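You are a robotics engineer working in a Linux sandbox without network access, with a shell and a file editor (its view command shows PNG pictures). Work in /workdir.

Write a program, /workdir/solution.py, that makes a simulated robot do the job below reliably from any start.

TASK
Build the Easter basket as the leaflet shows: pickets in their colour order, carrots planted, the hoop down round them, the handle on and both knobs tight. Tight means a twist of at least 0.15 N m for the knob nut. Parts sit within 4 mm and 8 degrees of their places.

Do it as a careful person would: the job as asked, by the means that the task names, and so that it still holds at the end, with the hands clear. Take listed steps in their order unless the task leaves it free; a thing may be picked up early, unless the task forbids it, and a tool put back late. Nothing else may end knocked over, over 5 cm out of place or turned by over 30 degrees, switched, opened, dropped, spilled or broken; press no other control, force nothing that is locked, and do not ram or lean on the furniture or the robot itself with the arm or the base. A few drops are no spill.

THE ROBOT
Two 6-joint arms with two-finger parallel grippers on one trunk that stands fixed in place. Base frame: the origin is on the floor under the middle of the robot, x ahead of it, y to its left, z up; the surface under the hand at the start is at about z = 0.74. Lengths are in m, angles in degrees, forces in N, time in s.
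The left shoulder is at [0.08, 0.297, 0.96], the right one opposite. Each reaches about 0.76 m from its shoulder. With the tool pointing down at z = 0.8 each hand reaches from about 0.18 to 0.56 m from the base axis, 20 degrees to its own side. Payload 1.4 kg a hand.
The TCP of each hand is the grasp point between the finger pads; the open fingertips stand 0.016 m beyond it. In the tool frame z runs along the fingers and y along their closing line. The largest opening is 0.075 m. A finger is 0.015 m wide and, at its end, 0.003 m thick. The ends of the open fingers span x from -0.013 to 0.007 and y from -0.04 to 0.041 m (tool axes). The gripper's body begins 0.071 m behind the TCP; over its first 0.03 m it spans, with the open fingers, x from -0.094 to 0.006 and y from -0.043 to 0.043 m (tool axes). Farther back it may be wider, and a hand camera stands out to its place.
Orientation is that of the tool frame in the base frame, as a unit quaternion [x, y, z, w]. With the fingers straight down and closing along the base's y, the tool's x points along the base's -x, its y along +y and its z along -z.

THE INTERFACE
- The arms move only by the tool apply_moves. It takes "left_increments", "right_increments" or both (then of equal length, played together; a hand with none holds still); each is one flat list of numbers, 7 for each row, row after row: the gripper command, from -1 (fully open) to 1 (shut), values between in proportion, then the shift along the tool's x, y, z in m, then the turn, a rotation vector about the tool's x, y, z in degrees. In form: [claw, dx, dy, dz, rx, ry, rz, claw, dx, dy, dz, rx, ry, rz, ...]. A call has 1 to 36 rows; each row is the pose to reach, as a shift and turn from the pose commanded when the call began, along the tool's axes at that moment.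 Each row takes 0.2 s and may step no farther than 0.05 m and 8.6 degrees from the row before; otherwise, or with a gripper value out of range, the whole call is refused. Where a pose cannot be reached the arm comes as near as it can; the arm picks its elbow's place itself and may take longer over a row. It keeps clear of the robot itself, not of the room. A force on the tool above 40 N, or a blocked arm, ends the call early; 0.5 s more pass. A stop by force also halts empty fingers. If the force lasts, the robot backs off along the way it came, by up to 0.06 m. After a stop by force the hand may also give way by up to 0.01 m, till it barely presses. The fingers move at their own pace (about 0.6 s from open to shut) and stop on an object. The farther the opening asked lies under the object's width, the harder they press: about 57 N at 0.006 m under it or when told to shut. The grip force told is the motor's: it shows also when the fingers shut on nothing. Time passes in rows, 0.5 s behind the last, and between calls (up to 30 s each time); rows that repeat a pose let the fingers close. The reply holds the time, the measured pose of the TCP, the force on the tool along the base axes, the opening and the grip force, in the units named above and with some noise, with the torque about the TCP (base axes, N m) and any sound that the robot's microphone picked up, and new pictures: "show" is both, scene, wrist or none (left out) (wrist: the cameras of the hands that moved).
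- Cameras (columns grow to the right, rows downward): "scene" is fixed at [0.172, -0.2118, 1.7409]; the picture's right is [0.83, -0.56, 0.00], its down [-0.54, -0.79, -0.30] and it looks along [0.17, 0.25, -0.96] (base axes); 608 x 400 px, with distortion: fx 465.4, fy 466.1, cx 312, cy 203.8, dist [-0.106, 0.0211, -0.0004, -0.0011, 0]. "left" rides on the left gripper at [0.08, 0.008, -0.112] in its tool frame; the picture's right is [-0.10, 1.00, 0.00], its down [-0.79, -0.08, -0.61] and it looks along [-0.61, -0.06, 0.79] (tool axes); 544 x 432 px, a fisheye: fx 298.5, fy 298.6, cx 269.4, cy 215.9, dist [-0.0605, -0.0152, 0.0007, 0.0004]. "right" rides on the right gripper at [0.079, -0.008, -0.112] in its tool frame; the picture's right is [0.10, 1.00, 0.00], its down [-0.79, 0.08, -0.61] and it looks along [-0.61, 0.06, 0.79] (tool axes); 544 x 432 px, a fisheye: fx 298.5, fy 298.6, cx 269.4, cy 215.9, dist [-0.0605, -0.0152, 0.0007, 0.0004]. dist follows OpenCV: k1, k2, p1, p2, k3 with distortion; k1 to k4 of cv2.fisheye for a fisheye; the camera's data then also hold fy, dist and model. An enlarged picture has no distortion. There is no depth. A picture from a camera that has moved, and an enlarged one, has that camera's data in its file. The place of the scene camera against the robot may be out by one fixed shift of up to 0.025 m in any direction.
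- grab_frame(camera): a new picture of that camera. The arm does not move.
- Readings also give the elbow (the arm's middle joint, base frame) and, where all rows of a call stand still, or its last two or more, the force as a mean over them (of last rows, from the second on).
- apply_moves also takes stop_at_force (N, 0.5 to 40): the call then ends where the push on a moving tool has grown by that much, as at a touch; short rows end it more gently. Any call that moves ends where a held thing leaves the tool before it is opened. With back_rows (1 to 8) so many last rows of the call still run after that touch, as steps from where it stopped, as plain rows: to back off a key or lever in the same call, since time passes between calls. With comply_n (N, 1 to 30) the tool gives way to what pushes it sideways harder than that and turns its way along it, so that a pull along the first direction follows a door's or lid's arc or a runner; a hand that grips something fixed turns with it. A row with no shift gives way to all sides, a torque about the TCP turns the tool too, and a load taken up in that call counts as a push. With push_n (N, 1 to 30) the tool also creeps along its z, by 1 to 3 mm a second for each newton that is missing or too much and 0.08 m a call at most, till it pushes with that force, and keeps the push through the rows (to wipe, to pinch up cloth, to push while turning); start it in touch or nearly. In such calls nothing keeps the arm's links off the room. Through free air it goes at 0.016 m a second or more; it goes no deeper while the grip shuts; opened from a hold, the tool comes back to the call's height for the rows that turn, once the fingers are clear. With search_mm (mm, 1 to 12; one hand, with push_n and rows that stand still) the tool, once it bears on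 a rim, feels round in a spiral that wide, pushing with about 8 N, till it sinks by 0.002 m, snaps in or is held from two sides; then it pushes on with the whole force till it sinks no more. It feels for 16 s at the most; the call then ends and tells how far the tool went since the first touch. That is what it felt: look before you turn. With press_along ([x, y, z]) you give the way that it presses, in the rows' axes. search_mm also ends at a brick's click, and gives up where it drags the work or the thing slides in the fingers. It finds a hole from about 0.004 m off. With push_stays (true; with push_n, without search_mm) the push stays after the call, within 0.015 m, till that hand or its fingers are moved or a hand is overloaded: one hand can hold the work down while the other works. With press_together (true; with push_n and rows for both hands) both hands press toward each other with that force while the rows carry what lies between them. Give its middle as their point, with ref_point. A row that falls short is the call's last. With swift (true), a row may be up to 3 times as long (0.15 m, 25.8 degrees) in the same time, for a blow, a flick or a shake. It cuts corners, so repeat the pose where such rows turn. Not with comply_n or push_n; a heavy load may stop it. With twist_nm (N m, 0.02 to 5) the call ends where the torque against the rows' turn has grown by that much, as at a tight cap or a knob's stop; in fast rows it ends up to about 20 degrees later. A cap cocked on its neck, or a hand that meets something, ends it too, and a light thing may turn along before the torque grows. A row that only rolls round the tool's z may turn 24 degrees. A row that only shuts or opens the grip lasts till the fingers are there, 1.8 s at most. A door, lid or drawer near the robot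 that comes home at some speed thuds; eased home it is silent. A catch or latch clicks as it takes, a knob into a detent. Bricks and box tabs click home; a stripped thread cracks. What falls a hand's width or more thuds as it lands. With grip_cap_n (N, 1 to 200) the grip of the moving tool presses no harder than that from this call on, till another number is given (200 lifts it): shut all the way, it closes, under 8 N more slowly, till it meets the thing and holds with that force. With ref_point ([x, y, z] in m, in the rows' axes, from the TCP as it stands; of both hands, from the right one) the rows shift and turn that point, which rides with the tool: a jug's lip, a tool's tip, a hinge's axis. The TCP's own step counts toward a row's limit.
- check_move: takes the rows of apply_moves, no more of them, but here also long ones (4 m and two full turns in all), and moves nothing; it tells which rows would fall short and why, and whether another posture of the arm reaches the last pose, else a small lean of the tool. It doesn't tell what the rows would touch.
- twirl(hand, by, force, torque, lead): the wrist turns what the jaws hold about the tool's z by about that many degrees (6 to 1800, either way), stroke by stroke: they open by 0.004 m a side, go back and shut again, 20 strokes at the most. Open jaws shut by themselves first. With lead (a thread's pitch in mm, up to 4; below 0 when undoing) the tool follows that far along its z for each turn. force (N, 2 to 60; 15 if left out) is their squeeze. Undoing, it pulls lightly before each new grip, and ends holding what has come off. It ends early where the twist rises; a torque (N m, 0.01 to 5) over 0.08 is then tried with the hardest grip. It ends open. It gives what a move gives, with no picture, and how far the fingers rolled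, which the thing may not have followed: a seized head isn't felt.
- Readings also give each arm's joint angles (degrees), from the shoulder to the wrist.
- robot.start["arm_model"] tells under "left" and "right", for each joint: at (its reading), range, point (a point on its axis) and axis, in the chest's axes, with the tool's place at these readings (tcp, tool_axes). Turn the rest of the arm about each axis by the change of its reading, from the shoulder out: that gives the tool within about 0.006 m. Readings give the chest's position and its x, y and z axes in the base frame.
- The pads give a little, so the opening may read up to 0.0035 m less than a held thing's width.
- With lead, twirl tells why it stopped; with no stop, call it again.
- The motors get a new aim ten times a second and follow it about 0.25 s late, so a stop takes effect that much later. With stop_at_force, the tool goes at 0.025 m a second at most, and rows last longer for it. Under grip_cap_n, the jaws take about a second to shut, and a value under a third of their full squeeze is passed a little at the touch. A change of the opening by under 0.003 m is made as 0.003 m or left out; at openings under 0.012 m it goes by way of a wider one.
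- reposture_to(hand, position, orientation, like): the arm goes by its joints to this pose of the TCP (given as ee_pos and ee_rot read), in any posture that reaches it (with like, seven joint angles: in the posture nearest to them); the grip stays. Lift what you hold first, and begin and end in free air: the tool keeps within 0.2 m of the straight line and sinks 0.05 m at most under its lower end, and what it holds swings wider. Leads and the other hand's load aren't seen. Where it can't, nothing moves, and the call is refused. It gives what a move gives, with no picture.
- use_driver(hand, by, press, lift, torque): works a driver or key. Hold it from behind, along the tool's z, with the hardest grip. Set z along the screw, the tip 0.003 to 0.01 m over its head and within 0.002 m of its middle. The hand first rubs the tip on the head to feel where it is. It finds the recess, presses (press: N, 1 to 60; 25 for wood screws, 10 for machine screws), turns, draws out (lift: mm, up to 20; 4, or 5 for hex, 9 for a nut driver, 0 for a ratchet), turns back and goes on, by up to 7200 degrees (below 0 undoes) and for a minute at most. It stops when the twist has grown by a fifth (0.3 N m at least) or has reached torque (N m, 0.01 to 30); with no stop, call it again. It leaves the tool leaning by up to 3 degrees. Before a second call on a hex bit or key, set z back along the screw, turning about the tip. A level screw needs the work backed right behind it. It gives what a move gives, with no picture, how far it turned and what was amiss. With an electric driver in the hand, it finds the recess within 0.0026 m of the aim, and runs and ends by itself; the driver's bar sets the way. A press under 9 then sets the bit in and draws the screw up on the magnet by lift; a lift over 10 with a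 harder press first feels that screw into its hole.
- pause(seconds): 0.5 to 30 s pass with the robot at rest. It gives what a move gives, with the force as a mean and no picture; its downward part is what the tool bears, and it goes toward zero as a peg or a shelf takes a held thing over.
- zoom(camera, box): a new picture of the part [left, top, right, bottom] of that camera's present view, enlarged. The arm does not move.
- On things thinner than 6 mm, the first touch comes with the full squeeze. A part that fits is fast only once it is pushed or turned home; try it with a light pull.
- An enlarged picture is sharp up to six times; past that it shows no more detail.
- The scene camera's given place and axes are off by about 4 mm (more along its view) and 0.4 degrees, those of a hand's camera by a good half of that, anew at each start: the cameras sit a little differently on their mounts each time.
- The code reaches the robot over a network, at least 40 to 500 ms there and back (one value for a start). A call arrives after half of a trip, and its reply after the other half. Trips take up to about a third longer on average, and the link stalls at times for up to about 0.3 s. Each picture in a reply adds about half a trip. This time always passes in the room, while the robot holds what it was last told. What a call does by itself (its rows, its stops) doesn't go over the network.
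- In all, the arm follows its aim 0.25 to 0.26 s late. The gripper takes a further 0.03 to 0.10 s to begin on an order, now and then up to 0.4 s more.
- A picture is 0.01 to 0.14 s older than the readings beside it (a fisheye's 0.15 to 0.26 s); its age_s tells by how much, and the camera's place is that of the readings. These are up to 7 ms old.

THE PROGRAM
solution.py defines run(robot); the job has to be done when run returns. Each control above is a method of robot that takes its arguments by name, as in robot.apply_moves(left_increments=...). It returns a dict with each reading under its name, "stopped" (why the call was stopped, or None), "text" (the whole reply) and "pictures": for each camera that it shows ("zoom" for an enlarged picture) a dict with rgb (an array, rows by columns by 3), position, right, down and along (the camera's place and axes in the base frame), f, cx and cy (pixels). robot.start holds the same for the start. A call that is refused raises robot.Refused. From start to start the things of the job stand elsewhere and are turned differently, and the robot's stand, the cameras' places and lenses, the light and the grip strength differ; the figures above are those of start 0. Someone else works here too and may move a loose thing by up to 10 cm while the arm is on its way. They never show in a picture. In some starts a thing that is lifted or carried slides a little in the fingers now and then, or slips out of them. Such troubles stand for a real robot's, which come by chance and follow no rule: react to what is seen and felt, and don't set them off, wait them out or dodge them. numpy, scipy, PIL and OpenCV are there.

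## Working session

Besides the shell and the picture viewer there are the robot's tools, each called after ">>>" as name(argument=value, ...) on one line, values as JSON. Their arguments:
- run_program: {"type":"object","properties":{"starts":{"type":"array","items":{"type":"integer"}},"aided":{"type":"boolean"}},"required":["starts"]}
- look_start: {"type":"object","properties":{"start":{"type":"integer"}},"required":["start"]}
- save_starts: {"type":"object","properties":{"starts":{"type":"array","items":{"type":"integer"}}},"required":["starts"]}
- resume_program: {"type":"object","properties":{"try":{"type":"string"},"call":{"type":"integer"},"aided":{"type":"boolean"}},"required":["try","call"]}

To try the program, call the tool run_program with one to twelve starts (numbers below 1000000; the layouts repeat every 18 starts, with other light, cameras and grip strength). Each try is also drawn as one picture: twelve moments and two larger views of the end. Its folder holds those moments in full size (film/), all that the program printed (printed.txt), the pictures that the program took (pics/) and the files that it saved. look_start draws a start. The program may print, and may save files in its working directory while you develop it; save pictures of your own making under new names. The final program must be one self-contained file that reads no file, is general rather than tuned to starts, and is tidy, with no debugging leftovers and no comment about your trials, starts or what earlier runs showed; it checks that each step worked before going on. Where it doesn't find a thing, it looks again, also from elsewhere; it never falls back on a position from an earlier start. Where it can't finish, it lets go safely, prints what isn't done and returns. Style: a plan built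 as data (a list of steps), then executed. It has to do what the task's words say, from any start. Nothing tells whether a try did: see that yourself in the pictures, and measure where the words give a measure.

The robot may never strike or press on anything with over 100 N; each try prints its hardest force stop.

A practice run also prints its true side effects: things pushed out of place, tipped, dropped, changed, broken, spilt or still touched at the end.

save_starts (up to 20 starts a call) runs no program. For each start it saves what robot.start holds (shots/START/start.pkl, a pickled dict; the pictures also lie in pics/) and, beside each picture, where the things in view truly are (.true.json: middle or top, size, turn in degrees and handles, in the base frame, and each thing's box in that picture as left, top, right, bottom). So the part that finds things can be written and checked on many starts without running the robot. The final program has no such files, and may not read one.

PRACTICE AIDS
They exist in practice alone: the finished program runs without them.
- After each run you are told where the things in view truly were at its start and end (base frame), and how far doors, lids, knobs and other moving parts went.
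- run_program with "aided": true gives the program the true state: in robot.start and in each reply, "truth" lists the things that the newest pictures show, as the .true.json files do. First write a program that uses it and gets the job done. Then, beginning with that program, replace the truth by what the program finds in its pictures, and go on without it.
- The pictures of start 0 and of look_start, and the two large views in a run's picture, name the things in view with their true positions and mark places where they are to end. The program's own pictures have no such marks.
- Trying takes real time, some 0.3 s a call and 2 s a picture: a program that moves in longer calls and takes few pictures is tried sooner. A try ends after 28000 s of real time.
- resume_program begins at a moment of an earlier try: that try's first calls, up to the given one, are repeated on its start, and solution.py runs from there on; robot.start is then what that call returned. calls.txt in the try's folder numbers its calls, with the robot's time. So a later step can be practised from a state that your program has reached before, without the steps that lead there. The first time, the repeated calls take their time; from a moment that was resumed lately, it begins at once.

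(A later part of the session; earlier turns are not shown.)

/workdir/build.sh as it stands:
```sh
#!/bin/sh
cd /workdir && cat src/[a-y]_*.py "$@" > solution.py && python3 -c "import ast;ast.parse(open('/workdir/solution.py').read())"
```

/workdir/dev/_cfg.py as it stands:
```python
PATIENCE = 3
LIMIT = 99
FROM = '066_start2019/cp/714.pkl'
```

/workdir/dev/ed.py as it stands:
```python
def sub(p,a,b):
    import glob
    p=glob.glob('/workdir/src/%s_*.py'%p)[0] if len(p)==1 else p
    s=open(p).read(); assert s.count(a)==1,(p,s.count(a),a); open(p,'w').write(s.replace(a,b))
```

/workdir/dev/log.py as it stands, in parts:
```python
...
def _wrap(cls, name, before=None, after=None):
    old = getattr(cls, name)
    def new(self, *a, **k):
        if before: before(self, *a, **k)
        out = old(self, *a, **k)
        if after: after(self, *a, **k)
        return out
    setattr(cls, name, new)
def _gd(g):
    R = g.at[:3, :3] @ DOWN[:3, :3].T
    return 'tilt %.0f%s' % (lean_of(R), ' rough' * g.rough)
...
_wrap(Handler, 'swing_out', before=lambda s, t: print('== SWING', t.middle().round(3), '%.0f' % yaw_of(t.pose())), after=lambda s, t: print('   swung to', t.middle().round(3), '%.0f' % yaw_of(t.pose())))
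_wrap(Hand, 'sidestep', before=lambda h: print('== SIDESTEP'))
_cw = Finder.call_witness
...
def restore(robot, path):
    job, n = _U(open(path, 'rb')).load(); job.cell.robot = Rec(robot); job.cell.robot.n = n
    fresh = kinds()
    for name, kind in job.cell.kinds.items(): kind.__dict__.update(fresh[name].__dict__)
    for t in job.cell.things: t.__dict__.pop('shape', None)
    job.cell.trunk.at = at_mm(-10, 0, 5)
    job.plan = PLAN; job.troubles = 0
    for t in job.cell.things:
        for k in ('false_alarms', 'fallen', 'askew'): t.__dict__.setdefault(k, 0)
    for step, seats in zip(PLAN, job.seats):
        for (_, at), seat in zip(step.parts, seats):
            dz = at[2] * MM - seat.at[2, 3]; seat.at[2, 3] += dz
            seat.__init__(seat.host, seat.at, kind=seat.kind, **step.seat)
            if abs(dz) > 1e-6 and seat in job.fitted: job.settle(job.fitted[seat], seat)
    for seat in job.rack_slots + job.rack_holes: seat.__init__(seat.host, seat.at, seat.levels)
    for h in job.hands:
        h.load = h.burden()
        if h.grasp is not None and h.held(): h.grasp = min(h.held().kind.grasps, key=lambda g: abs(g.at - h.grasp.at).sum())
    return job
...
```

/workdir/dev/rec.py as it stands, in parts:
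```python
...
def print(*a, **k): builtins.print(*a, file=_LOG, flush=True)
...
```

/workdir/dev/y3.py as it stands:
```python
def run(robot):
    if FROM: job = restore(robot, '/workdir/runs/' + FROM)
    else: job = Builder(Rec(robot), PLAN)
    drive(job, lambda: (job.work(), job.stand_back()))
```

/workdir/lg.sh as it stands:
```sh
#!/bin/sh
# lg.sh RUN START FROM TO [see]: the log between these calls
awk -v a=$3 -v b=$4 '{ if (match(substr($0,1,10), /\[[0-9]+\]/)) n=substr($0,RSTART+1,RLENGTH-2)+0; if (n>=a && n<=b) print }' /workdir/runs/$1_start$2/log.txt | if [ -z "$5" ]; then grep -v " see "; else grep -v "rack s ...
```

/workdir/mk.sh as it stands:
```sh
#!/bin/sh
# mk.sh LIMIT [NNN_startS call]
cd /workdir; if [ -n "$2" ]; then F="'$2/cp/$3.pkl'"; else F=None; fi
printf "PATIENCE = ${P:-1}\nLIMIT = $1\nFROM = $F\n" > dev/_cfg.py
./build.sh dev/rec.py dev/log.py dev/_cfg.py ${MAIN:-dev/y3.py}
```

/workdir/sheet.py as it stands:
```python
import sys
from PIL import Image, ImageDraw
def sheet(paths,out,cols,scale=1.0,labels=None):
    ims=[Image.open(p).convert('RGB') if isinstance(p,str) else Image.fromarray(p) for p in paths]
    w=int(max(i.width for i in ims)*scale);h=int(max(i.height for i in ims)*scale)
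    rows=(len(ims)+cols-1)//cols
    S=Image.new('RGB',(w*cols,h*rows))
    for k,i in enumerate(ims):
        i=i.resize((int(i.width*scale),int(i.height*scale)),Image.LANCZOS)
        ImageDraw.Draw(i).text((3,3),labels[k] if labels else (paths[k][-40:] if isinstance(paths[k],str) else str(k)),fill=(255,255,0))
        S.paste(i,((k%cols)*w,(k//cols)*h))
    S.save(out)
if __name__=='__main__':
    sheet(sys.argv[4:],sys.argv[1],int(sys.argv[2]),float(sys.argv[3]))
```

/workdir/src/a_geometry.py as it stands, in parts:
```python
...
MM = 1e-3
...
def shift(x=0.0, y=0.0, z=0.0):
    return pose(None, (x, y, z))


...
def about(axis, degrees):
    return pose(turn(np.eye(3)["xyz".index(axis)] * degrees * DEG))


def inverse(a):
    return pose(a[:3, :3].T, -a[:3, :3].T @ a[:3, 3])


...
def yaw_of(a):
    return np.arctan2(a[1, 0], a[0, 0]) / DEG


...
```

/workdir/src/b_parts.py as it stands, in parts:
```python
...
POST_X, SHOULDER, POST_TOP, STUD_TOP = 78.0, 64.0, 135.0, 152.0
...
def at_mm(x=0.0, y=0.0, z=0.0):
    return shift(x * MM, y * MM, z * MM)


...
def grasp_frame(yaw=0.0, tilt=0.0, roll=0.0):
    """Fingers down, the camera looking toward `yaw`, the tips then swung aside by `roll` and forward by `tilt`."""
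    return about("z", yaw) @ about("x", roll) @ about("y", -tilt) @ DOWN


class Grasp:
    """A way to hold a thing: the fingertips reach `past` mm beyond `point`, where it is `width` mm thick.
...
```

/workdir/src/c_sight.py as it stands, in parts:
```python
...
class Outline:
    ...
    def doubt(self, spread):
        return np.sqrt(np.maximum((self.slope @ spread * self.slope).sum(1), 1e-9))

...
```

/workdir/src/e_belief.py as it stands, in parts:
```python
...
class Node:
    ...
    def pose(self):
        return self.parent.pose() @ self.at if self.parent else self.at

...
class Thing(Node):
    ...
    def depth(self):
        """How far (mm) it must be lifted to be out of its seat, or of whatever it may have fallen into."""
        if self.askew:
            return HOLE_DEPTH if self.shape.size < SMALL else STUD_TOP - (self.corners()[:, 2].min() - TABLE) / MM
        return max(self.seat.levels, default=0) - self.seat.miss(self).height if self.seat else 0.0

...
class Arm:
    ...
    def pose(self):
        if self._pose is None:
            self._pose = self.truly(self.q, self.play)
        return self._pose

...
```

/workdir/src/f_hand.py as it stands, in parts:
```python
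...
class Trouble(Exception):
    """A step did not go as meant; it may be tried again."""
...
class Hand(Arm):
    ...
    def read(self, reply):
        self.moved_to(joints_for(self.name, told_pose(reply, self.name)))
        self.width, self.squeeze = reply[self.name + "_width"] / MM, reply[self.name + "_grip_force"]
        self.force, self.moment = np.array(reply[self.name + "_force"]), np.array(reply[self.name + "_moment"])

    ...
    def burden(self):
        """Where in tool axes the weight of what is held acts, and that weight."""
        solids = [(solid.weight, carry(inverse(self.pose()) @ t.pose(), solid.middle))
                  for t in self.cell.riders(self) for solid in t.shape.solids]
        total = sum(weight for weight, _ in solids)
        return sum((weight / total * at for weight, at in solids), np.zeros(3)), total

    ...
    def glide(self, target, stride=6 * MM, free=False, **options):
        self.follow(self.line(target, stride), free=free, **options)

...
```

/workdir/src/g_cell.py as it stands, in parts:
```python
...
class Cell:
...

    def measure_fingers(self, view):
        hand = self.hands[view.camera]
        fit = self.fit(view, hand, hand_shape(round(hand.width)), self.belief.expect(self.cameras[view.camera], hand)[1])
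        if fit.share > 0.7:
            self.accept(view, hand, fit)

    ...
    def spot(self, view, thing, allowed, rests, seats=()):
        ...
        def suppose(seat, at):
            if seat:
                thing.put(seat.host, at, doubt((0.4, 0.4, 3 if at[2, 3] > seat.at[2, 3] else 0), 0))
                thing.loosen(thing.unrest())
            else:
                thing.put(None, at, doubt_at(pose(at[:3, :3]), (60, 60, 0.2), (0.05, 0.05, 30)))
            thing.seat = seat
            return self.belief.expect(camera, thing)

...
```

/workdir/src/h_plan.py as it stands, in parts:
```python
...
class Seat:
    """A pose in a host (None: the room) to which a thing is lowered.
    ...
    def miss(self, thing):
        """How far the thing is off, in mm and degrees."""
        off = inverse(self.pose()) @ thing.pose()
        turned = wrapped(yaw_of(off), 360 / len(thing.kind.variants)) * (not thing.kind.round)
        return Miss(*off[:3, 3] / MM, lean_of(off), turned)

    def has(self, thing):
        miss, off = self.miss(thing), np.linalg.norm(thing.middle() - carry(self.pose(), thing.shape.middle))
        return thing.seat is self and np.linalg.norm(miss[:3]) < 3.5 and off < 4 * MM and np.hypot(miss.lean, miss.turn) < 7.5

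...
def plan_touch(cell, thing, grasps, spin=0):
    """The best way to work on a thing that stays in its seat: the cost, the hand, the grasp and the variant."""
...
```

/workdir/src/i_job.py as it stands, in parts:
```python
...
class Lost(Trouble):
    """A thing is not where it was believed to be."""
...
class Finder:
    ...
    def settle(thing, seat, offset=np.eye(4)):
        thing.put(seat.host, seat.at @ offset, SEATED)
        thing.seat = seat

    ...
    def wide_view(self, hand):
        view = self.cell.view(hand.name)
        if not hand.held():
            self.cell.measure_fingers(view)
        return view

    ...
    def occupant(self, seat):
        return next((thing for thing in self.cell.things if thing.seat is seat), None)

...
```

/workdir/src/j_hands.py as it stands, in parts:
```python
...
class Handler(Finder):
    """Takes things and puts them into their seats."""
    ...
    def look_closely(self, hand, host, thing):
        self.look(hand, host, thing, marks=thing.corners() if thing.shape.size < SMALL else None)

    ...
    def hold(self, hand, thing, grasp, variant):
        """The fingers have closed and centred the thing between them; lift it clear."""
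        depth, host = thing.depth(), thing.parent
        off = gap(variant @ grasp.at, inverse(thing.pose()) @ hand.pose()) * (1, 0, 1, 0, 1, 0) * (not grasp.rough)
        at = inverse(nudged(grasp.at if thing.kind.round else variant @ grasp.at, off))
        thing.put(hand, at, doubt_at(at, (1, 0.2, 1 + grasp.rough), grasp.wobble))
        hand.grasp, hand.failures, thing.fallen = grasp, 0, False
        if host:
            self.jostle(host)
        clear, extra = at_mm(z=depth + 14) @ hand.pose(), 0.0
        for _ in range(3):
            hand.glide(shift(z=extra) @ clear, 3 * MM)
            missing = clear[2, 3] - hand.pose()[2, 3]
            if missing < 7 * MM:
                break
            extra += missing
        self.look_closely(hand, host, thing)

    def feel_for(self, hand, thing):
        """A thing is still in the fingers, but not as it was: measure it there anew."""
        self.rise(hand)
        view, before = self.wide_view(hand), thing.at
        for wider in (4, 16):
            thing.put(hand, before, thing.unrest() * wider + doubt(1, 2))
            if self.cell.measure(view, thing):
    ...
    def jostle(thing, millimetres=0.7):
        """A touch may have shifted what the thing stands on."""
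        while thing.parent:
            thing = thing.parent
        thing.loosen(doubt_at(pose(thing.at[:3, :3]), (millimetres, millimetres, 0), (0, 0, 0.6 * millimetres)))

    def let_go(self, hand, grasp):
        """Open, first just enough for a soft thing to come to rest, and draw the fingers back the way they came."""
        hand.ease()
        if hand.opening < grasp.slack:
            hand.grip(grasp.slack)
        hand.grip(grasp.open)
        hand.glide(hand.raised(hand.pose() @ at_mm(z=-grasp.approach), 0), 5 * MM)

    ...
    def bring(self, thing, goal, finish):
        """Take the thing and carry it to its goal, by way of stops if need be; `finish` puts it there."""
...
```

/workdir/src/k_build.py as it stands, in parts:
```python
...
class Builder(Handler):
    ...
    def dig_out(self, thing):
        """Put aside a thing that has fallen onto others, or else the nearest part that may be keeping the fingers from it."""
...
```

```bash
cd /workdir && ls runs/067_start2019/ov | tail -8; python3 sheet.py v/a.png 3 1.0 runs/067_start2019/ov/894.jpg runs/067_start2019/ov/895.jpg runs/067_start2019/ov/898.jpg; cat src/e_belief.py
```

```text
895.jpg
897.jpg
898.jpg
899.jpg
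900.jpg
903.jpg
905.jpg
907.jpg


# ---------------------------------------------------------------- what is believed

def doubt(millimetres, degrees):
    """The covariance of a nudge, from its spreads along and about the three axes."""
    return np.diag(np.r_[np.broadcast_to(millimetres, 3) * MM, np.broadcast_to(degrees, 3) * DEG] ** 2)


def seen_from(a):
    """Turns a nudge of a frame into the nudge of the frame that rides on it at a."""
    back, (x, y, z) = a[:3, :3].T, a[:3, 3]
    return np.block([[back, back @ np.array([[0, z, -y], [-z, 0, x], [y, -x, 0]])], [np.zeros((3, 3)), back]])


def doubt_at(a, millimetres, degrees):
    """The same doubt of a frame, for the frame that rides on it at a."""
    return seen_from(a) @ doubt(millimetres, degrees) @ seen_from(a).T


class Belief:
    """One Kalman filter over the errors of the arms, the cameras and all things."""

    def __init__(self):
        self.cover, self.members = np.zeros((0, 0)), []

    def enrol(self, member, cover):
        start = len(self.cover)
        self.cover = block_diag(self.cover, cover)
        self.members.append(member)
        return slice(start, len(self.cover))

    def relation(self, a, b):
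        """The pose of b in a (None: the room), and how it hangs on the errors."""
        if a is None:
            return b.pose(), b.slope()
        place = inverse(a.pose()) @ b.pose()
        return place, b.slope() - seen_from(place) @ a.slope()

    def expect(self, a, b):
        place, slope = self.relation(a, b)
        return place, slope @ self.cover @ slope.T

    def learn(self, a, b, place, information, pull=np.zeros(6)):
        """Take in that b is at `place` in a."""
        total = np.zeros(len(self.cover))
        for _ in range(3):
            now, slope = self.relation(a, b)
            shared = self.cover @ slope.T
            gain = shared @ np.linalg.inv(information @ slope @ shared + np.eye(6))
            step = gain @ (information @ (gap(now, place) + slope @ total) + pull) - total
            total += step
            for member in self.members:
                member.correct(step[member.block])
        self.cover = self.cover - gain @ information @ shared.T
        self.cover = (self.cover + self.cover.T) / 2


class Node:
    """A frame that is believed to be at `at` in its parent."""

    def __init__(self, belief, at, cover, parent=None):
        self.belief, self.at, self.parent = belief, at, parent
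        self.block = belief.enrol(self, cover)

    def pose(self):
        return self.parent.pose() @ self.at if self.parent else self.at

    def slope(self):
        slope = seen_from(self.at) @ self.parent.slope() if self.parent else np.zeros((6, len(self.belief.cover)))
        slope[:, self.block] += np.eye(6)
        return slope

    def correct(self, step):
        self.at = nudged(self.at, step)

    def loosen(self, cover):
        self.belief.cover[self.block, self.block] += cover

    def put(self, parent, at, cover):
        self.parent, self.at = parent, at
        self.belief.cover[self.block] = self.belief.cover[:, self.block] = 0
        self.loosen(cover)

    def pass_to(self, parent):
        """Ride on another parent from now on, without moving."""
        at, slope = self.belief.relation(parent, self)
        change = np.eye(len(self.belief.cover))
        change[self.block] = slope
        self.belief.cover = change @ self.belief.cover @ change.T
        self.parent, self.at = parent, at

    def rides_on(self, other):
        return self.parent is not None and (self.parent is other or self.parent.rides_on(other))


class Thing(Node):
    def __init__(self, belief, kind):
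        super().__init__(belief, np.eye(4), np.zeros((6, 6)))
        self.kind, self.name = kind, kind.name
        self.found, self.fallen, self.askew, self.seat, self.false_alarms = False, False, False, None, 0

    @property
    def shape(self):
        pinched = self.name == "carrot" and isinstance(self.parent, Arm)
        return carrot_shape(round(self.parent.width * 2) / 2) if pinched else self.kind.shape

    def put(self, parent, at, cover):
        super().put(parent, at, cover)
        self.seat, self.askew = None, False

    def loosen(self, cover):
        free = np.r_[np.ones(5), not self.kind.round]
        super().loosen(cover * free * free[:, None])

    def turn_round(self):
        """Swap the names of its two equal ends."""
        signs = np.array([-1, -1, 1, -1, -1, 1])
        self.belief.cover[self.block] *= signs[:, None]
        self.belief.cover[:, self.block] *= signs
        self.at = self.at @ about("z", 180)

    def middle(self):
        return carry(self.pose(), self.shape.middle)

    def corners(self):
        return carry(self.pose(), self.shape.corners)

    def depth(self):
        """How far (mm) it must be lifted to be out of its seat, or of whatever it may have fallen into."""
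        if self.askew:
            return HOLE_DEPTH if self.shape.size < SMALL else STUD_TOP - (self.corners()[:, 2].min() - TABLE) / MM
        return max(self.seat.levels, default=0) - self.seat.miss(self).height if self.seat else 0.0

    def upright(self, height):
        """The pose of its seat, shifted aside as far as it leans at that height."""
        return shift(*carry(self.pose(), (0, 0, height)) - carry(self.seat.pose(), (0, 0, height))) @ self.seat.pose()

    def unrest(self):
        """How it may have moved unnoticed: in the fingers, in its seat, on other things, or on the table."""
        if isinstance(self.parent, Arm):
            return doubt_at(self.at, (4, 0.5, 4), (2, 7, 1.5))
        if self.parent:
            return doubt((0.3, 0.3, 0.5), (5, 5, 1) if self.name == "carrot" else (3, 3, 1))
        if self.askew:
            return doubt_at(shift(*-self.shape.middle), 4, 8)
        return doubt_at(pose(self.at[:3, :3]), (6, 6, 0), (0, 0, 5))


class Arm:
    """Where the tool truly is, given the motors' readings: a model whose errors the pictures teach."""

    SPREADS = {"offset": np.array([1.5, 1.2, 1.5, 2.5, 2.5, 1.5]), "scale": np.full(6, 0.012),
               "sag": np.array([0, 0.1, 0.3, 0.5, 0.2, 0]), "backlash": np.full(6, 0.04),
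               "footing": np.r_[np.array([6, 4, 3]) * MM, np.array([0.35, 0.35, 0]) * DEG],
               "lean": np.array([0.5, 1.2, 0.3, 0.4, 1.0, 0.2]) * DEG,
               "hand": np.r_[np.full(3, 0.5 * MM), np.array([0.2, 0.2, 0.8]) * DEG],
               "slack": np.r_[np.full(3, 0.45 * MM), np.full(3, 0.13 * DEG)]}
    BACKLASH = np.array([0.16, 0.08, 0.04, 0.03, 0.07, 0.04])
    MIDDLE = np.array([0, 30, 75, 60, 0, 0])
    WEIGHTS = ((1, (0, 0, 0.13), 14), (2, (0.12, 0, 0.05), 10), (3, (0, 0, -0.05), 4.5), (4, (0, 0, 0), 4), (5, (0, 0, -0.07), 7))

    def __init__(self, belief, name, q):
        self.belief, self.name, self.parent = belief, name, None
        self.q, self.play, self.load = q, np.zeros(6), (np.zeros(3), 0.0)
        self.spread = np.array(list(self.SPREADS.values()))
        self.error = np.zeros(self.spread.size)
        self.block = belief.enrol(self, np.eye(self.spread.size))
        self._pose = self._slope = None

    def weight_on_joints(self, q):
        frames, torque = links(self.name, q), np.zeros(6)
        for link, point, weight in (*self.WEIGHTS, (6, *self.load)):
            place = carry(frames[link], point)
            for j in range(1, min(link, 4) + 1):
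                lever, axis = place - frames[j][:3, 3], frames[j][:3, 0 if j == 4 else 1]
                torque[j] += weight * (lever[0] * axis[1] - lever[1] * axis[0])
        return torque

    def truly(self, q, play, error=None, load=None):
        error = self.error if error is None else error
        load = self.weight_on_joints(q) if load is None else load
        offset, scale, sag, backlash, footing, lean, hand, slack = error.reshape(-1, 6) * self.spread
        frames = links(self.name, q + offset + scale * (q - self.MIDDLE) + sag * load - (self.BACKLASH + backlash) * play)
        tool = frames[-1]
        tool[:3, :3] = turn(frames[0][:3, :3] @ lean[:3] + lean[3:]) @ tool[:3, :3]
        foot = shift(*SHOULDER_AT[self.name])
        return nudged(nudged(foot, footing) @ inverse(foot) @ tool, hand + slack)

    def reading_for(self, target, play=np.zeros(6)):
        """The joint readings at which the tool is truly at the target."""
        told = target
        for _ in range(4):
            q = joints_for(self.name, told)
            told = tool_at(self.name, q) @ inverse(self.truly(q, play)) @ target
        return joints_for(self.name, told)

    def pose(self):
        if self._pose is None:
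            self._pose = self.truly(self.q, self.play)
        return self._pose

    def slope(self):
        if self._slope is None:
            load = self.weight_on_joints(self.q)
            self._slope = np.array([gap(self.pose(), self.truly(self.q, self.play, self.error + step, load)) / 1e-3
                                    for step in np.eye(len(self.error)) * 1e-3]).T
        slope = np.zeros((6, len(self.belief.cover)))
        slope[:, self.block] = self._slope
        return slope

    def correct(self, step):
        self.error, self._pose = self.error + step, None

    def rides_on(self, other):
        return False

    def moved_to(self, q):
        change = q - self.q
        kept = np.exp(-np.linalg.norm(change) / 12 - min(np.linalg.norm(change), 0.5) / 10)
        slack = slice(self.block.stop - 6, self.block.stop)
        self.belief.cover[slack] *= kept
        self.belief.cover[:, slack] *= kept
        self.belief.cover[slack, slack] += np.eye(6) * (1 - kept ** 2)
        self.error[-6:] *= kept
        self.q, self.play = q, np.clip(self.play + change / 0.15, -1, 1)
        self._pose = self._slope = None
```

View /workdir/v/a.png

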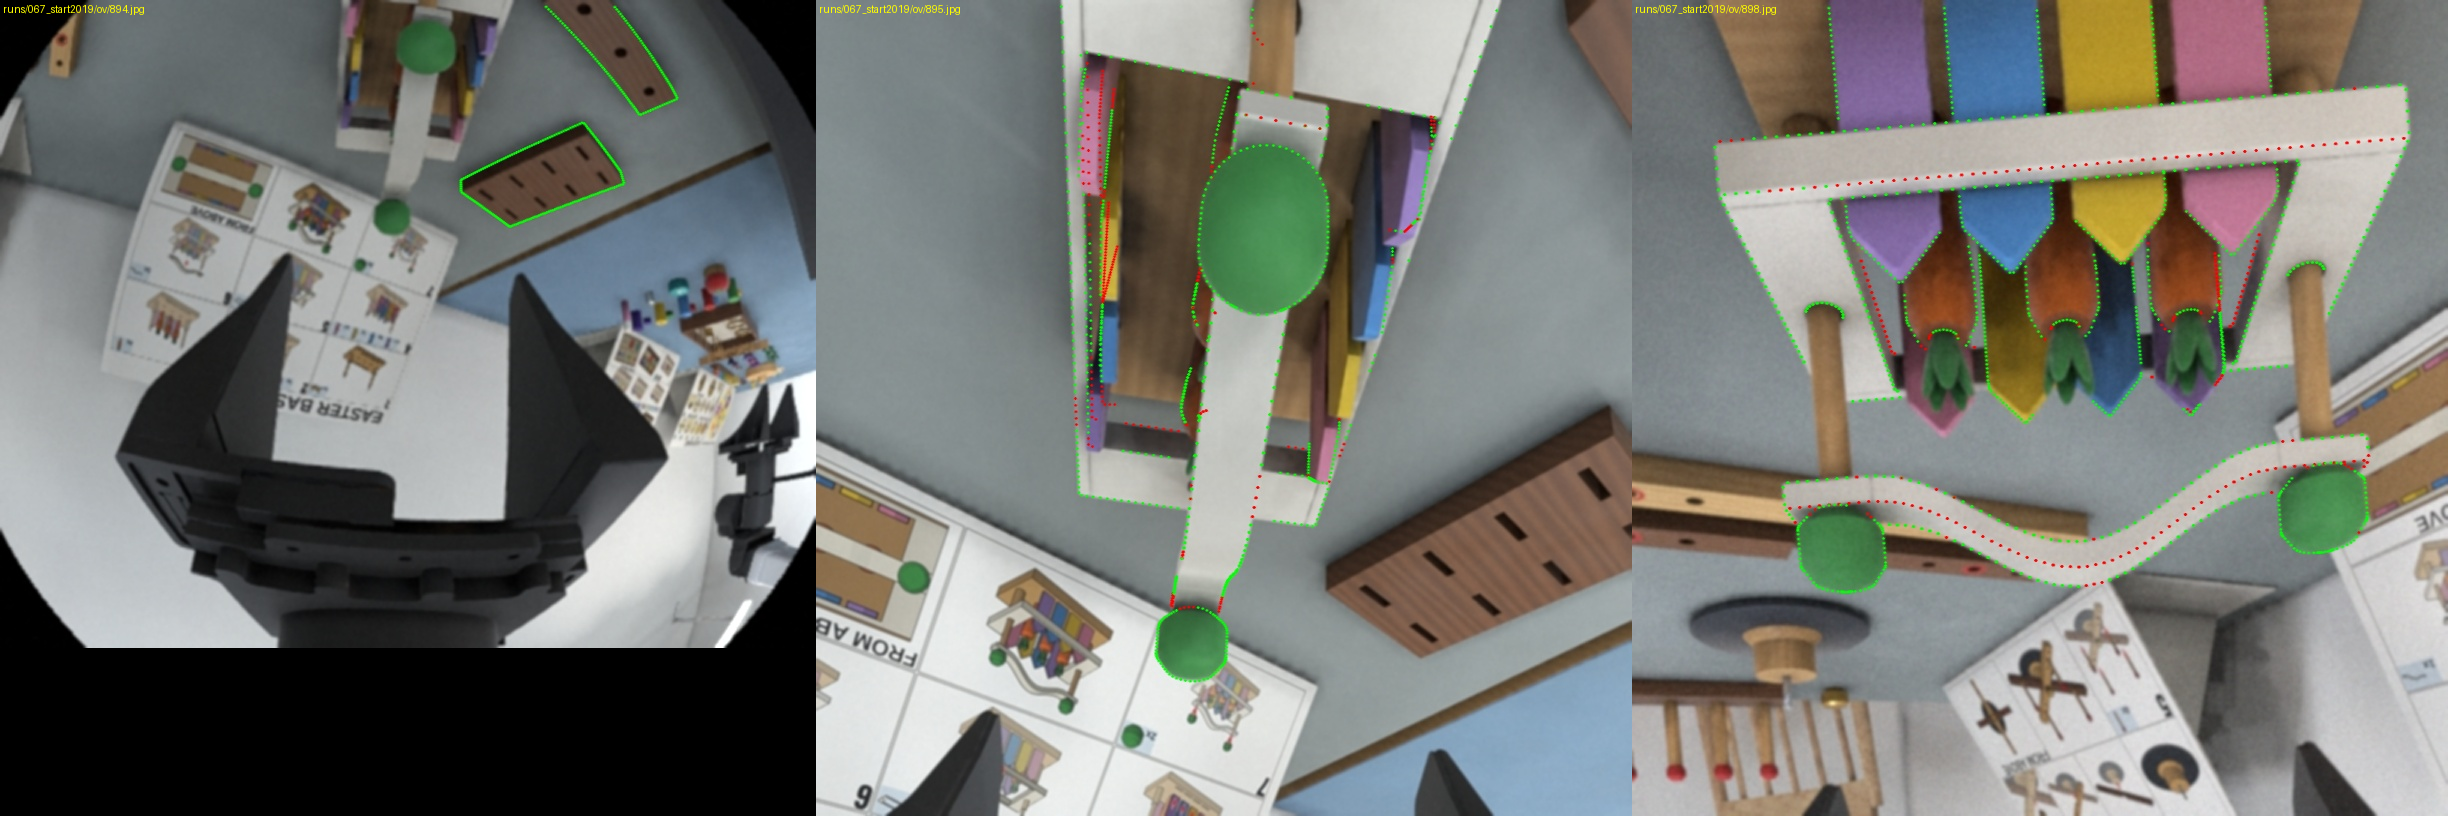

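```bash
cd /workdir && cat > dev/q20.py <<'EOF'
exec(open('/workdir/dev/q2.py').read().split('def why')[0])
import glob
for p in ['067_start2019/cp/907.pkl'] + [max(glob.glob('/workdir/runs/066_start%d/cp/*.pkl' % s), key=lambda f: int(f.split('/')[-1][:-4]))[14:] for s in (2018, 2021, 2024, 2029)]:
    job = restore(R, '/workdir/runs/' + p)
    gs = [Grasp((0, 0, z), grasp_frame(0, t), 4, 22.5, abs(t - 10) / 40 + (z - 72) / 6, squash=1, spare=8, approach=50) for z in (72, 77) for t in range(-30, 80, 10)]
    for c in job.carrots:
        cost, hand, g, v = plan_touch(job.cell, c, gs)
        P(p, round(cost, 1), hand and hand.name, g and _gd(g))
EOF
python3 dev/q20.py
```

```text
067_start2019/cp/907.pkl inf None None
067_start2019/cp/907.pkl inf None None
067_start2019/cp/907.pkl inf None None
066_start2018/cp/574.pkl inf None None
066_start2018/cp/574.pkl 10.6 right tilt 20
066_start2018/cp/574.pkl inf None None
066_start2021/cp/543.pkl inf None None
066_start2021/cp/543.pkl 10.1 left tilt 20
066_start2021/cp/543.pkl inf None None
066_start2024/cp/680.pkl 13.3 left tilt 70
066_start2024/cp/680.pkl inf None None
066_start2024/cp/680.pkl inf None None
066_start2029/cp/636.pkl inf None None
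066_start2029/cp/636.pkl 10.4 left tilt 20
066_start2029/cp/636.pkl inf None None
```

```bash
cd /workdir && python3 - <<'EOF'
import sys
sys.path.insert(0,'dev')
from ed import sub
sub('k', '''        """Whether the part in this goal is held on the posts by one above it."""
        above = [other for other in self.goals if other.over_post and other.at[2, 3] > goal.at[2, 3]]
        return goal.over_post and any(map(self.occupant, above))
''', '''        """Whether the part in this goal is shut in by a knob nut or the handle; for a carrot's sake the handle may come off."""
        above = [other for other in self.goals if other.at[2, 3] > max(goal.at[2, 3], SHOULDER * MM) and self.occupant(other)]
        return any(other.spin or goal.kind.name != "carrot" or self.troubles > 2 for other in above)
''')
sub('k', '''        self.fitted = {goal: thing for goal, thing in self.fitted.items() if goal.has(thing)}

''', '''        planted = all(carrot.seat in self.goals and carrot.seat.has(carrot) for carrot in self.carrots)
        self.fitted = {goal: thing for goal, thing in self.fitted.items() if goal.has(thing) and (planted or thing.name != "handle")}

''')
sub('k', '''                return self.dig_out(thing)
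            self.bring(thing, goal, getattr(self, step.action))''', '''                return self.dig_out(thing)
            if cost == np.inf and thing.seat is goal:
                raise Lost(thing)
            self.bring(thing, goal, getattr(self, step.action))''')
sub('k', "        verdicts = {thing: [] for thing in self.fitted.values()}", "        verdicts = {thing: [] for thing in reversed(self.fitted.values())}")
sub('g', "merit += (0.02 if at[2, 3] > seat.at[2, 3] else 0.04) if seat else 0", "merit += (-0.06 if at[2, 3] > seat.at[2, 3] else 0.04) if seat else 0")
EOF
python3 --version; ./lg.sh 066 2026 128 150 | cut -c1-200
```

```text
Python 3.13.15
[128] t254 l glide z96.6 err [-0.9 -0.4 -0.6 0.1 0.4 0.1] F [-0.4 0.2 -1.4] w 24.0 51.9
[131] t256 l glide z72.9 err [0.2 -0.3 1.4 -0.1 0.6 0.] F [0.6 -0.2 1.2] w 24.0 52.1
[132] t258 l glide z65.2 err [0.6 -0.4 3.4 0.1 0.4 0.1] F [-0.7 -0.3 2.4] w 24.0 51.4
 miss [-0.3 -0.2 0.3 0.4 -0.1]
[134] t260 l grip 39 F [-1.9 -0.3 -0.8] w 39.0 0.1
[135] t263 l glide z112.6 err [2.7 -0.6 1.5 -0.1 -0.4 -0.2] F [3.4 -0.4 -1.2] w 39.0 0.0
== TAKE left pink picket tilt 10 [0.508 0.241 0.746]
[137] t268 r travel [0.25 -0.45 1.] err [-0.3 1.1 -0.9 -0.4 -0. -0.4] F [2. -0.6 -0.4] w 75.0 0.1
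[138] t273 l travel [0.502 0.236 0.866] err [-0.2 0.7 0.3 -0.1 0.2 0.2] F [-2.9 0.7 -1.4] w 19.0 0.2
[140] t275 l glide z106.7 err [-1. 0.8 -3.4 -0.4 -0. -0.] F [-5. 0.5 -0.1] w 19.0 0.1
[142] t277 l glide z89.0 err [-1.2 -0.1 -0.1 -0.1 0.2 0.] F [-0.1 -0.3 0.4] w 19.0 0.1
[144] t278 l grip 0 F [-0.1 0. 1.3] w 4.2 52.2
[145] t281 l glide z115.1 err [-9. 0.9 -10.2 -2.3 0.4 0.4] F [0. -0.5 -4.9] w 4.2 52.1
[146] t283 l glide z125.3 err [-9.8 1.1 -8.6 -2.5 0.5 0.5] F [-0.4 -0.2 -4.6] w 4.2 51.5
== LOWER left pink picket base [0.448 0.065 0.747]
Trying again: the left arm stopped: it fell short.
CHECKPOINT 150 fitted 3 real 265
== LOWER left pink picket base [0.448 0.065 0.747]
Trying again: the left arm stopped: it fell short.
CHECKPOINT 152 fitted 3 real 268
== LOWER left pink picket base [0.448 0.065 0.747]
Trying again: the left arm stopped: it fell short.
CHECKPOINT 154 fitted 3 real 272
== LOWER left pink picket picket rack [0.507 0.243 0.746]
```

```bash
cd /workdir && ./lg.sh 066 2026 143 151 see | cut -c1-200; cat dev/lf.py; python3 sheet.py v/a.png 3 0.7 runs/066_start2026/ov/143.jpg runs/066_start2026/ov/147.jpg  runs/066_start2026/ov/139.jpg
```

```text
 [143] see l pink picket share 0.98/0.98 n 60 moved [-0.1 -0.2 -0. -0.2 0. -0.1]
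[144] t278 l grip 0 F [-0.1 0. 1.3] w 4.2 52.2
[145] t281 l glide z115.1 err [-9. 0.9 -10.2 -2.3 0.4 0.4] F [0. -0.5 -4.9] w 4.2 52.1
[146] t283 l glide z125.3 err [-9.8 1.1 -8.6 -2.5 0.5 0.5] F [-0.4 -0.2 -4.6] w 4.2 51.5
 [147] see l pink picket share 1.00/1.00 n 61 moved [7.4 -0.2 0.5 -0.1 -4.5 -0.1]
== LOWER left pink picket base [0.448 0.065 0.747]
Trying again: the left arm stopped: it fell short.
CHECKPOINT 150 fitted 3 real 265
== LOWER left pink picket base [0.448 0.065 0.747]
Trying again: the left arm stopped: it fell short.
CHECKPOINT 152 fitted 3 real 268
== LOWER left pink picket base [0.448 0.065 0.747]
Trying again: the left arm stopped: it fell short.
CHECKPOINT 154 fitted 3 real 272
== LOWER left pink picket picket rack [0.507 0.243 0.746]
import re,sys,glob,numpy as np
R={}
for d in sorted(glob.glob('/workdir/runs/04[1-9]*')+glob.glob('/workdir/runs/0[5-9]*')):
    try: L=open(d+'/log.txt').read().split('\n')
    except OSError: continue
    name=None
    for i,l in enumerate(L):
        if l.startswith('== TAKE'): w=l.split(); name=w[4] if w[4]=='picket' else w[3]; g=False
        elif l.startswith('=='): name=None
        elif name and ' grip ' in l and float(l.split()[-1])>4: g=True
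        elif name and g and ' glide ' in l:
            m=re.search(r'\[(\d+)\].*err \[(.*?)\] F \[(.*?)\]',l); e=[float(x) for x in m[2].split()]
            sh=[re.search(r'share (\S+)/',x)[1] for x in L[i+1:i+6] if 'see' in x and ('rack' in x)][:2]
            R.setdefault(name,[]).append((e[2],round(np.hypot(*e[:2]),1),float(m[3].split()[2]),d[-13:],m[1],sh)); name=None
for k,v in R.items():
    v.sort(); print(k,len(v),'median',v[len(v)//2][0]); [print('   ',*x) for x in v[:7 if k in('picket','carrot') else 2]]
```

View /workdir/v/a.png

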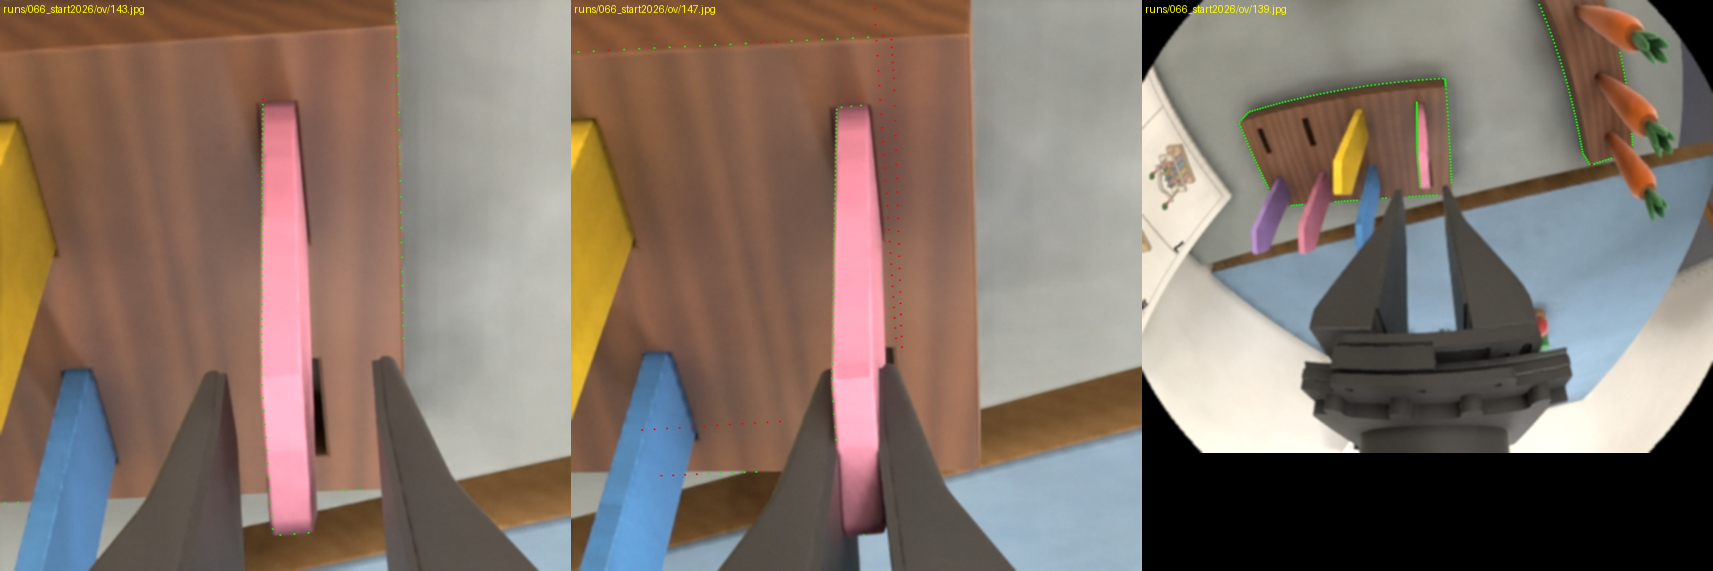

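```bash
cd /workdir && python3 dev/lf.py
```

```text
base 53 median -2.5
    -5.8 3.9 -4.2 049_start1024 29 ['0.97']
    -5.4 3.3 -4.5 /046_start109 80 []
picket 272 median -0.4
    -10.2 9.0 -4.9 066_start2026 145 ['0.00', '0.40']
    -8.1 2.0 -0.2 064_start1037 138 ['0.98']
    -4.6 9.0 -0.1 s/041_start63 135 ['0.95']
    -3.9 1.6 -2.9 065_start1041 46 ['1.00']
    -3.6 0.5 -1.3 s/041_start57 205 ['1.00']
    -3.3 0.8 -3.1 063_start1036 123 []
    -3.0 1.1 -2.2 064_start1037 47 []
carrot 87 median -0.1
    -3.7 0.8 -1.6 066_start2029 219 ['0.91']
    -3.7 1.6 -1.6 /046_start117 202 ['0.93']
    -2.8 0.4 -3.1 049_start1024 187 ['1.00']
    -2.8 0.5 -1.3 /046_start109 183 ['0.87']
    -2.7 0.6 -1.2 049_start1024 208 ['1.00']
    -2.7 1.1 -1.7 049_start1024 234 ['1.00']
    -2.5 0.4 -2.0 066_start2021 129 ['1.00']
hoop 27 median 0.1
    -3.2 1.2 -1.1 s/045_start54 406 ['0.97']
    -2.7 0.7 -2.2 /046_start110 318 []
handle 22 median -0.3
    -9.3 7.0 -4.8 060_start1031 616 ['0.80', '0.81']
    -1.8 0.7 -2.2 049_start1017 441 ['0.83', '0.88']
knob 31 median 0.3
    -2.9 0.4 -2.2 /046_start111 447 []
    -1.0 0.8 -2.4 /046_start109 486 []
```

```bash
cd /workdir && python3 - <<'EOF'
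import sys
sys.path.insert(0,'dev')
from ed import sub
sub('j', '''        depth, host = thing.depth(), thing.parent
        off =''', '''        depth, host, seat = thing.depth(), thing.parent, thing.seat
        off =''')
sub('j', '''        if host:
            self.jostle(host)
        clear, extra = at_mm(z=depth + 14) @ hand.pose(), 0.0
''', '''        if seat:
            self.jostle(host)
            if seat.miss(thing).lean > 1.2 and not thing.kind.round:
                hand.glide(seat.righted(thing) @ inverse(thing.at), 2 * MM)
        start = hand.pose()
        clear, extra = at_mm(z=depth + 14) @ start, 0.0
''')
sub('j', '''            extra += missing
        self.look_closely(hand, host, thing)
''', '''            extra += missing
        if seat and self.cell.seems_moved(self.wide_view(hand), host, hand.pose() @ inverse(start)):
            hand.glide(start, 3 * MM)
            self.settle(thing, seat)
            self.jostle(host, 5)
            self.let_go(hand, grasp)
            raise Trouble(f"the {thing.name} sticks in the {host.name}")
        self.look_closely(hand, host, thing)
''')
sub('h', '''    def has(self, thing):''', '''    def righted(self, thing):
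        """The pose of a thing that leans in here, were it stood upright on its foot."""
        off = inverse(self.pose()) @ thing.pose()
        return self.pose() @ shift(*off[:3, 3]) @ about("z", yaw_of(off))

    def has(self, thing):''')
sub('g', '''    def measure_fingers(self, view):''', '''    def seems_moved(self, view, thing, motion):
        """Whether a view shows that a thing on the table has made that motion, rather than stayed."""
        shares = []
        for at in (motion @ thing.at, thing.at):
            thing.at = at
            fit = self.fit(view, thing, thing.shape, doubt(3, 3))
            shares.append(fit.share * (fit.count > 25))
        return shares[0] > max(shares[1] + 0.15, 0.6)

    def measure_fingers(self, view):''')
EOF
cat dev/rec.py | head -80; ls runs/066_start2026/cp | sort -n | tr '\n' ' '; ./tr.sh 066 2026 | cut -c1-400
```

```text
# ---- dev harness
import pickle, time, traceback, os, json, glob
np.set_printoptions(precision=3, suppress=True, linewidth=170)
U6 = np.r_[[MM] * 3, [DEG] * 3]
import builtins
_LOG = open('log.txt', 'w')
def print(*a, **k): builtins.print(*a, file=_LOG, flush=True)
class Rec:
    def __init__(s, robot):
        s.r, s.start, s.Refused, s.n, s.t0, s.busy = robot, robot.start, robot.Refused, 0, time.time(), 0
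        s.f = open('rec.pkl', 'wb'); pickle.dump(('start', {}, robot.start), s.f); s.truth = robot.start.get('truth'); s.last = robot.start
    def __getattr__(s, m):
        if m.startswith('__'): raise AttributeError(m)
        def call(**kw):
            t = time.time(); s.n += 1
            r = getattr(s.r, m)(**kw); s.busy += time.time() - t
            pickle.dump((m, kw, r), s.f); s.f.flush()
            if r.get('truth'): s.truth = r['truth']
            if 'clock' in r and 'left_ee_pos' in r: s.last = r
            odd = [l for l in r['text'].split('\n') if l and not l.startswith(('clock', 'left', 'right', 'chest', 'every row', 'stops so far'))]
            if r.get('stopped') or (odd and m not in ('zoom', 'grab_frame')): print('   [%d] %s' % (s.n, m), r.get('stopped'), ' | '.join(odd)[:400])
            return r
        return call
    def __reduce__(s): return (int, (0,))
def dump_fit(cell, view, node, shape, fit, before):
    name = getattr(node, 'name', '?')
    g = gap(before, fit.place) / U6
    print('   [%d] see %s %s share %.2f/%.2f n %d moved %s' % (cell.robot.n, view.camera[0], name, fit.share, fit.fair, fit.count, g.round(1)))
    if hasattr(fit, 'outline'):
        if not hasattr(view, 'im'): view.im = cv2.resize(np.clip(view.rgb * 1.25, 0, 255).astype(np.uint8), None, fx=1.5, fy=1.5, interpolation=cv2.INTER_CUBIC)
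        for p, l in zip(fit.outline.pixel, fit.like.max(1)):
            cv2.circle(view.im, tuple((((p + .5) * 1.5 - .5) * 16).round().astype(int).tolist()), 12, (0, 255, 0) if l > .4 else (255, 0, 0), -1, cv2.LINE_AA, 4)
        os.makedirs('ov', exist_ok=True); cv2.imwrite('ov/%03d.jpg' % cell.robot.n, view.im[..., ::-1])
_fit = Cell.fit
def _logged_fit(self, view, node, shape, *a, **k):
    before = self.belief.expect(self.cameras[view.camera], node)[0]
    fit = _fit(self, view, node, shape, *a, **k)
    if fit.count >= 15 and (node not in self.hands.values() or fit.share < .7): dump_fit(self, view, node, shape, fit, before)
    return fit
Cell.fit = _logged_fit
def true_things(s):
    T = {}
    for f in glob.glob(f'/workdir/shots/{s % 18}/pics/*.true.json'):
        for t in json.load(open(f))['things']: T[t['name'], tuple(t['centre'])] = t
    return list(T.values())
def start_no(): return int(os.getcwd().split('start')[-1])
def compare(cell, s):
    T = true_things(s); out = []
    for t in cell.things:
        c = [np.array(u['centre']) for u in T if u['name'].endswith(t.name)]
        if c: out.append((t.name, round(min(np.linalg.norm(t.middle() - u) for u in c) / MM, 1) if t.found else None))
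    return out
19.pkl 65.pkl 88.pkl 113.pkl 150.pkl 152.pkl 154.pkl 066_start2026: l:base >stop l:lila* b2+ l:blue+ l:yell+ l:pink* >stop l:pink !!147(the left arm stopped: it fell short.) !!147(the left arm stopped: it fell short.) !!147(the left arm stopped: it fell short.) >stop !!156(the picket rack is not where it was.) LOC !!193(the picket rack is nowhere to be seen.) LOC !!226(the picket rack is nowhere to be seen.) LOC !!259(the picket rack is nowhere to b
```

```bash
cd /workdir && python3 - <<'EOF'
s=open('dev/log.py').read()
s=s.replace("    for h in job.hands:\n        h.load = h.burden()","    for h in job.hands:\n        h.__dict__.setdefault('press', 0.0); h.load = h.burden()")
s=s.replace("_wrap(Hand, 'sidestep'","_sr = Seat.righted\ndef _righted(s, t):\n    print('== RIGHT', t.name, np.round(s.miss(t), 1)); return _sr(s, t)\nSeat.righted = _righted\n_wrap(Hand, 'sidestep'",1)
open('dev/log.py','w').write(s)
open('dev/y10.py','w').write("Seat.righted = lambda s, t: t.pose()\n"+open('dev/y3.py').read())
EOF
P=3 MAIN=dev/y10.py ./mk.sh 4 066_start2026 113
```

```text
(no output)
```

>>> resume_program(try="066_start2026", call=113)

```text
start 2026: the program ran to its end; ended at 319 s after 55 calls; force stops 0; side effects: none; picture: runs/068_start2026/film.png
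truly, at the start (base frame, m): basket base middle [0.545, 0.052, 0.816], turned -57.0 degrees; pink picket middle [0.604, 0.276, 0.791], turned -105.0 degrees; yellow picket middle [0.548, 0.237, 0.791], turned -105.0 degrees; blue picket middle [0.519, 0.298, 0.791], turned -105.0 degrees; lilac picket middle [0.647, 0.264, 0.791], turned -105.0 degrees; lilac picket middle [0.591, 0.225, 0.791], turned -105.0 degrees; blue picket middle [0.562, 0.287, 0.791], turned -105.0 degrees; yellow picket middle [0.506, 0.248, 0.791], turned -105.0 degrees; pink picket middle [0.633, 0.214, 0.791], turned -105.0 degrees; felt carrot middle [0.359, 0.303, 0.798], turned -83.0 degrees; felt carrot middle [0.366, 0.247, 0.798], turned -83.0 degrees; felt carrot middle [0.372, 0.192, 0.798], turned -83.0 degrees; basket hoop middle [0.575, -0.202, 0.747], turned 50.0 degrees; basket handle middle [0.389, -0.004, 0.757], turned 73.0 degrees; knob nut middle [0.307, -0.196, 0.752], turned 85.0 degrees; knob nut middle [0.411, -0.13, 0.752], turned -145.0 degrees
truly, at the end (base frame, m): basket base middle [0.491, 0.026, 0.816], turned -90.0 degrees; pink picket middle [0.604, 0.276, 0.791], turned -105.0 degrees; yellow picket middle [0.548, 0.237, 0.791], turned -105.0 degrees; blue picket middle [0.45, 0.009, 0.791], turned -90.0 degrees; lilac picket middle [0.647, 0.264, 0.791], turned -105.0 degrees; lilac picket middle [0.446, -0.022, 0.791], turned -90.0 degrees; blue picket middle [0.562, 0.287, 0.791], turned -105.0 degrees; yellow picket middle [0.447, 0.041, 0.791], turned 90.0 degrees; pink picket middle [0.447, 0.072, 0.791], turned 91.0 degrees; felt carrot middle [0.359, 0.303, 0.798], turned -83.0 degrees; felt carrot middle [0.366, 0.247, 0.798], turned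 -83.0 degrees; felt carrot middle [0.372, 0.192, 0.798], turned -83.0 degrees; basket hoop middle [0.575, -0.202, 0.747], turned 50.0 degrees; basket handle middle [0.389, -0.004, 0.757], turned 73.0 degrees; knob nut middle [0.307, -0.196, 0.752], turned 85.0 degrees; knob nut middle [0.411, -0.13, 0.752], turned -145.0 degrees
fitted 4 calls 168 real 150 busy 142
```

```bash
cd /workdir && ./lg.sh 068 2026 140 152 see | cut -c1-170
```

```text
 [140] see l pink picket share 1.00/1.00 n 57 moved [0. 0.2 -0. 0.1 -0. 0.7]
[141] t275 l glide z106.9 err [0.9 -0.1 0.6 -0.1 -0.1 -0.3] F [2.1 -0.8 1.6] w 18.8 0.0
 [142] see l pink picket share 0.98/0.98 n 60 moved [-0.1 -0.3 -0.1 -0.4 -0. -0.3]
[143] t277 l glide z89.1 err [0.4 -0.9 0.5 -0.2 0.1 -0.2] F [-0.1 0.8 1.3] w 18.8 0.1
 [144] see l pink picket share 0.98/0.98 n 60 moved [-0. 0. -0.2 -0. -0.1 0.]
[145] t278 l grip 0 F [1. 0.1 3.1] w 4.2 52.1
[146] t281 l glide z113.9 err [0.2 0.3 -0. 0. -0.1 -0.] F [0.6 0.6 -0.5] w 4.2 52.0
 [148] see l pink picket share 1.00/1.00 n 61 moved [0.6 0.2 -0.1 0. -0.2 -0.1]
== LOWER left pink picket base [0.448 0.065 0.747]
[150] t295 l travel [0.448 0.067 0.856] err [1.3 1. 0.8 0.1 0. -0.4] F [-1.9 1.5 -0.1] w 4.2 51.7
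 [151] see l base share 0.98/0.99 n 292 moved [1. -0.3 -0.1 -0. -0.1 0.1]
 [151] see l pink picket share 0.98/0.98 n 62 moved [1.2 -0.1 -1.1 0.1 -1.1 -0.2]
 [151] see l hoop share 0.83/0.83 n 311 moved [0.3 -0.1 -0.4 0.1 -0. 0.]
 [151] see l hoop share 0.83/0.83 n 311 moved [0.5 0.6 -0.1 0. -0. -0.2]
 [151] see l handle share 0.98/0.98 n 218 moved [0.2 0.1 -0.1 0. 0. -0.1]
 [151] see l knob nut share 0.94/0.94 n 30 moved [0.4 -0.3 -0.2 0. -0. 0.1]
[152] t300 r travel [0.256 -0.037 0.95] err [0.2 0.5 1.2 -0.3 0.1 0.2] F [1.1 2.2 0.6] w 75.0 0.0
```

```bash
cd /workdir && cat > dev/y10.py <<'EOF'
_hold = Handler.hold
_n = [0]
def _jam(s, hand, thing, grasp, variant):
    if thing.seat and not grasp.rough and _n[0] < 1:
        _n[0] += 1
        print('== JAM')
        tilt = thing.pose() @ about('x', 6) @ inverse(thing.pose())
        hand.glide(tilt @ hand.pose(), 2 * MM)
        keep, Seat.righted = Seat.righted, lambda seat, t: t.pose()
        try: return _hold(s, hand, thing, grasp, variant)
        finally: Seat.righted = keep
    return _hold(s, hand, thing, grasp, variant)
Handler.hold = _jam
EOF
cat dev/y3.py >> dev/y10.py; P=3 MAIN=dev/y10.py ./mk.sh 4 066_start2026 113
```

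```text
(no output)
```

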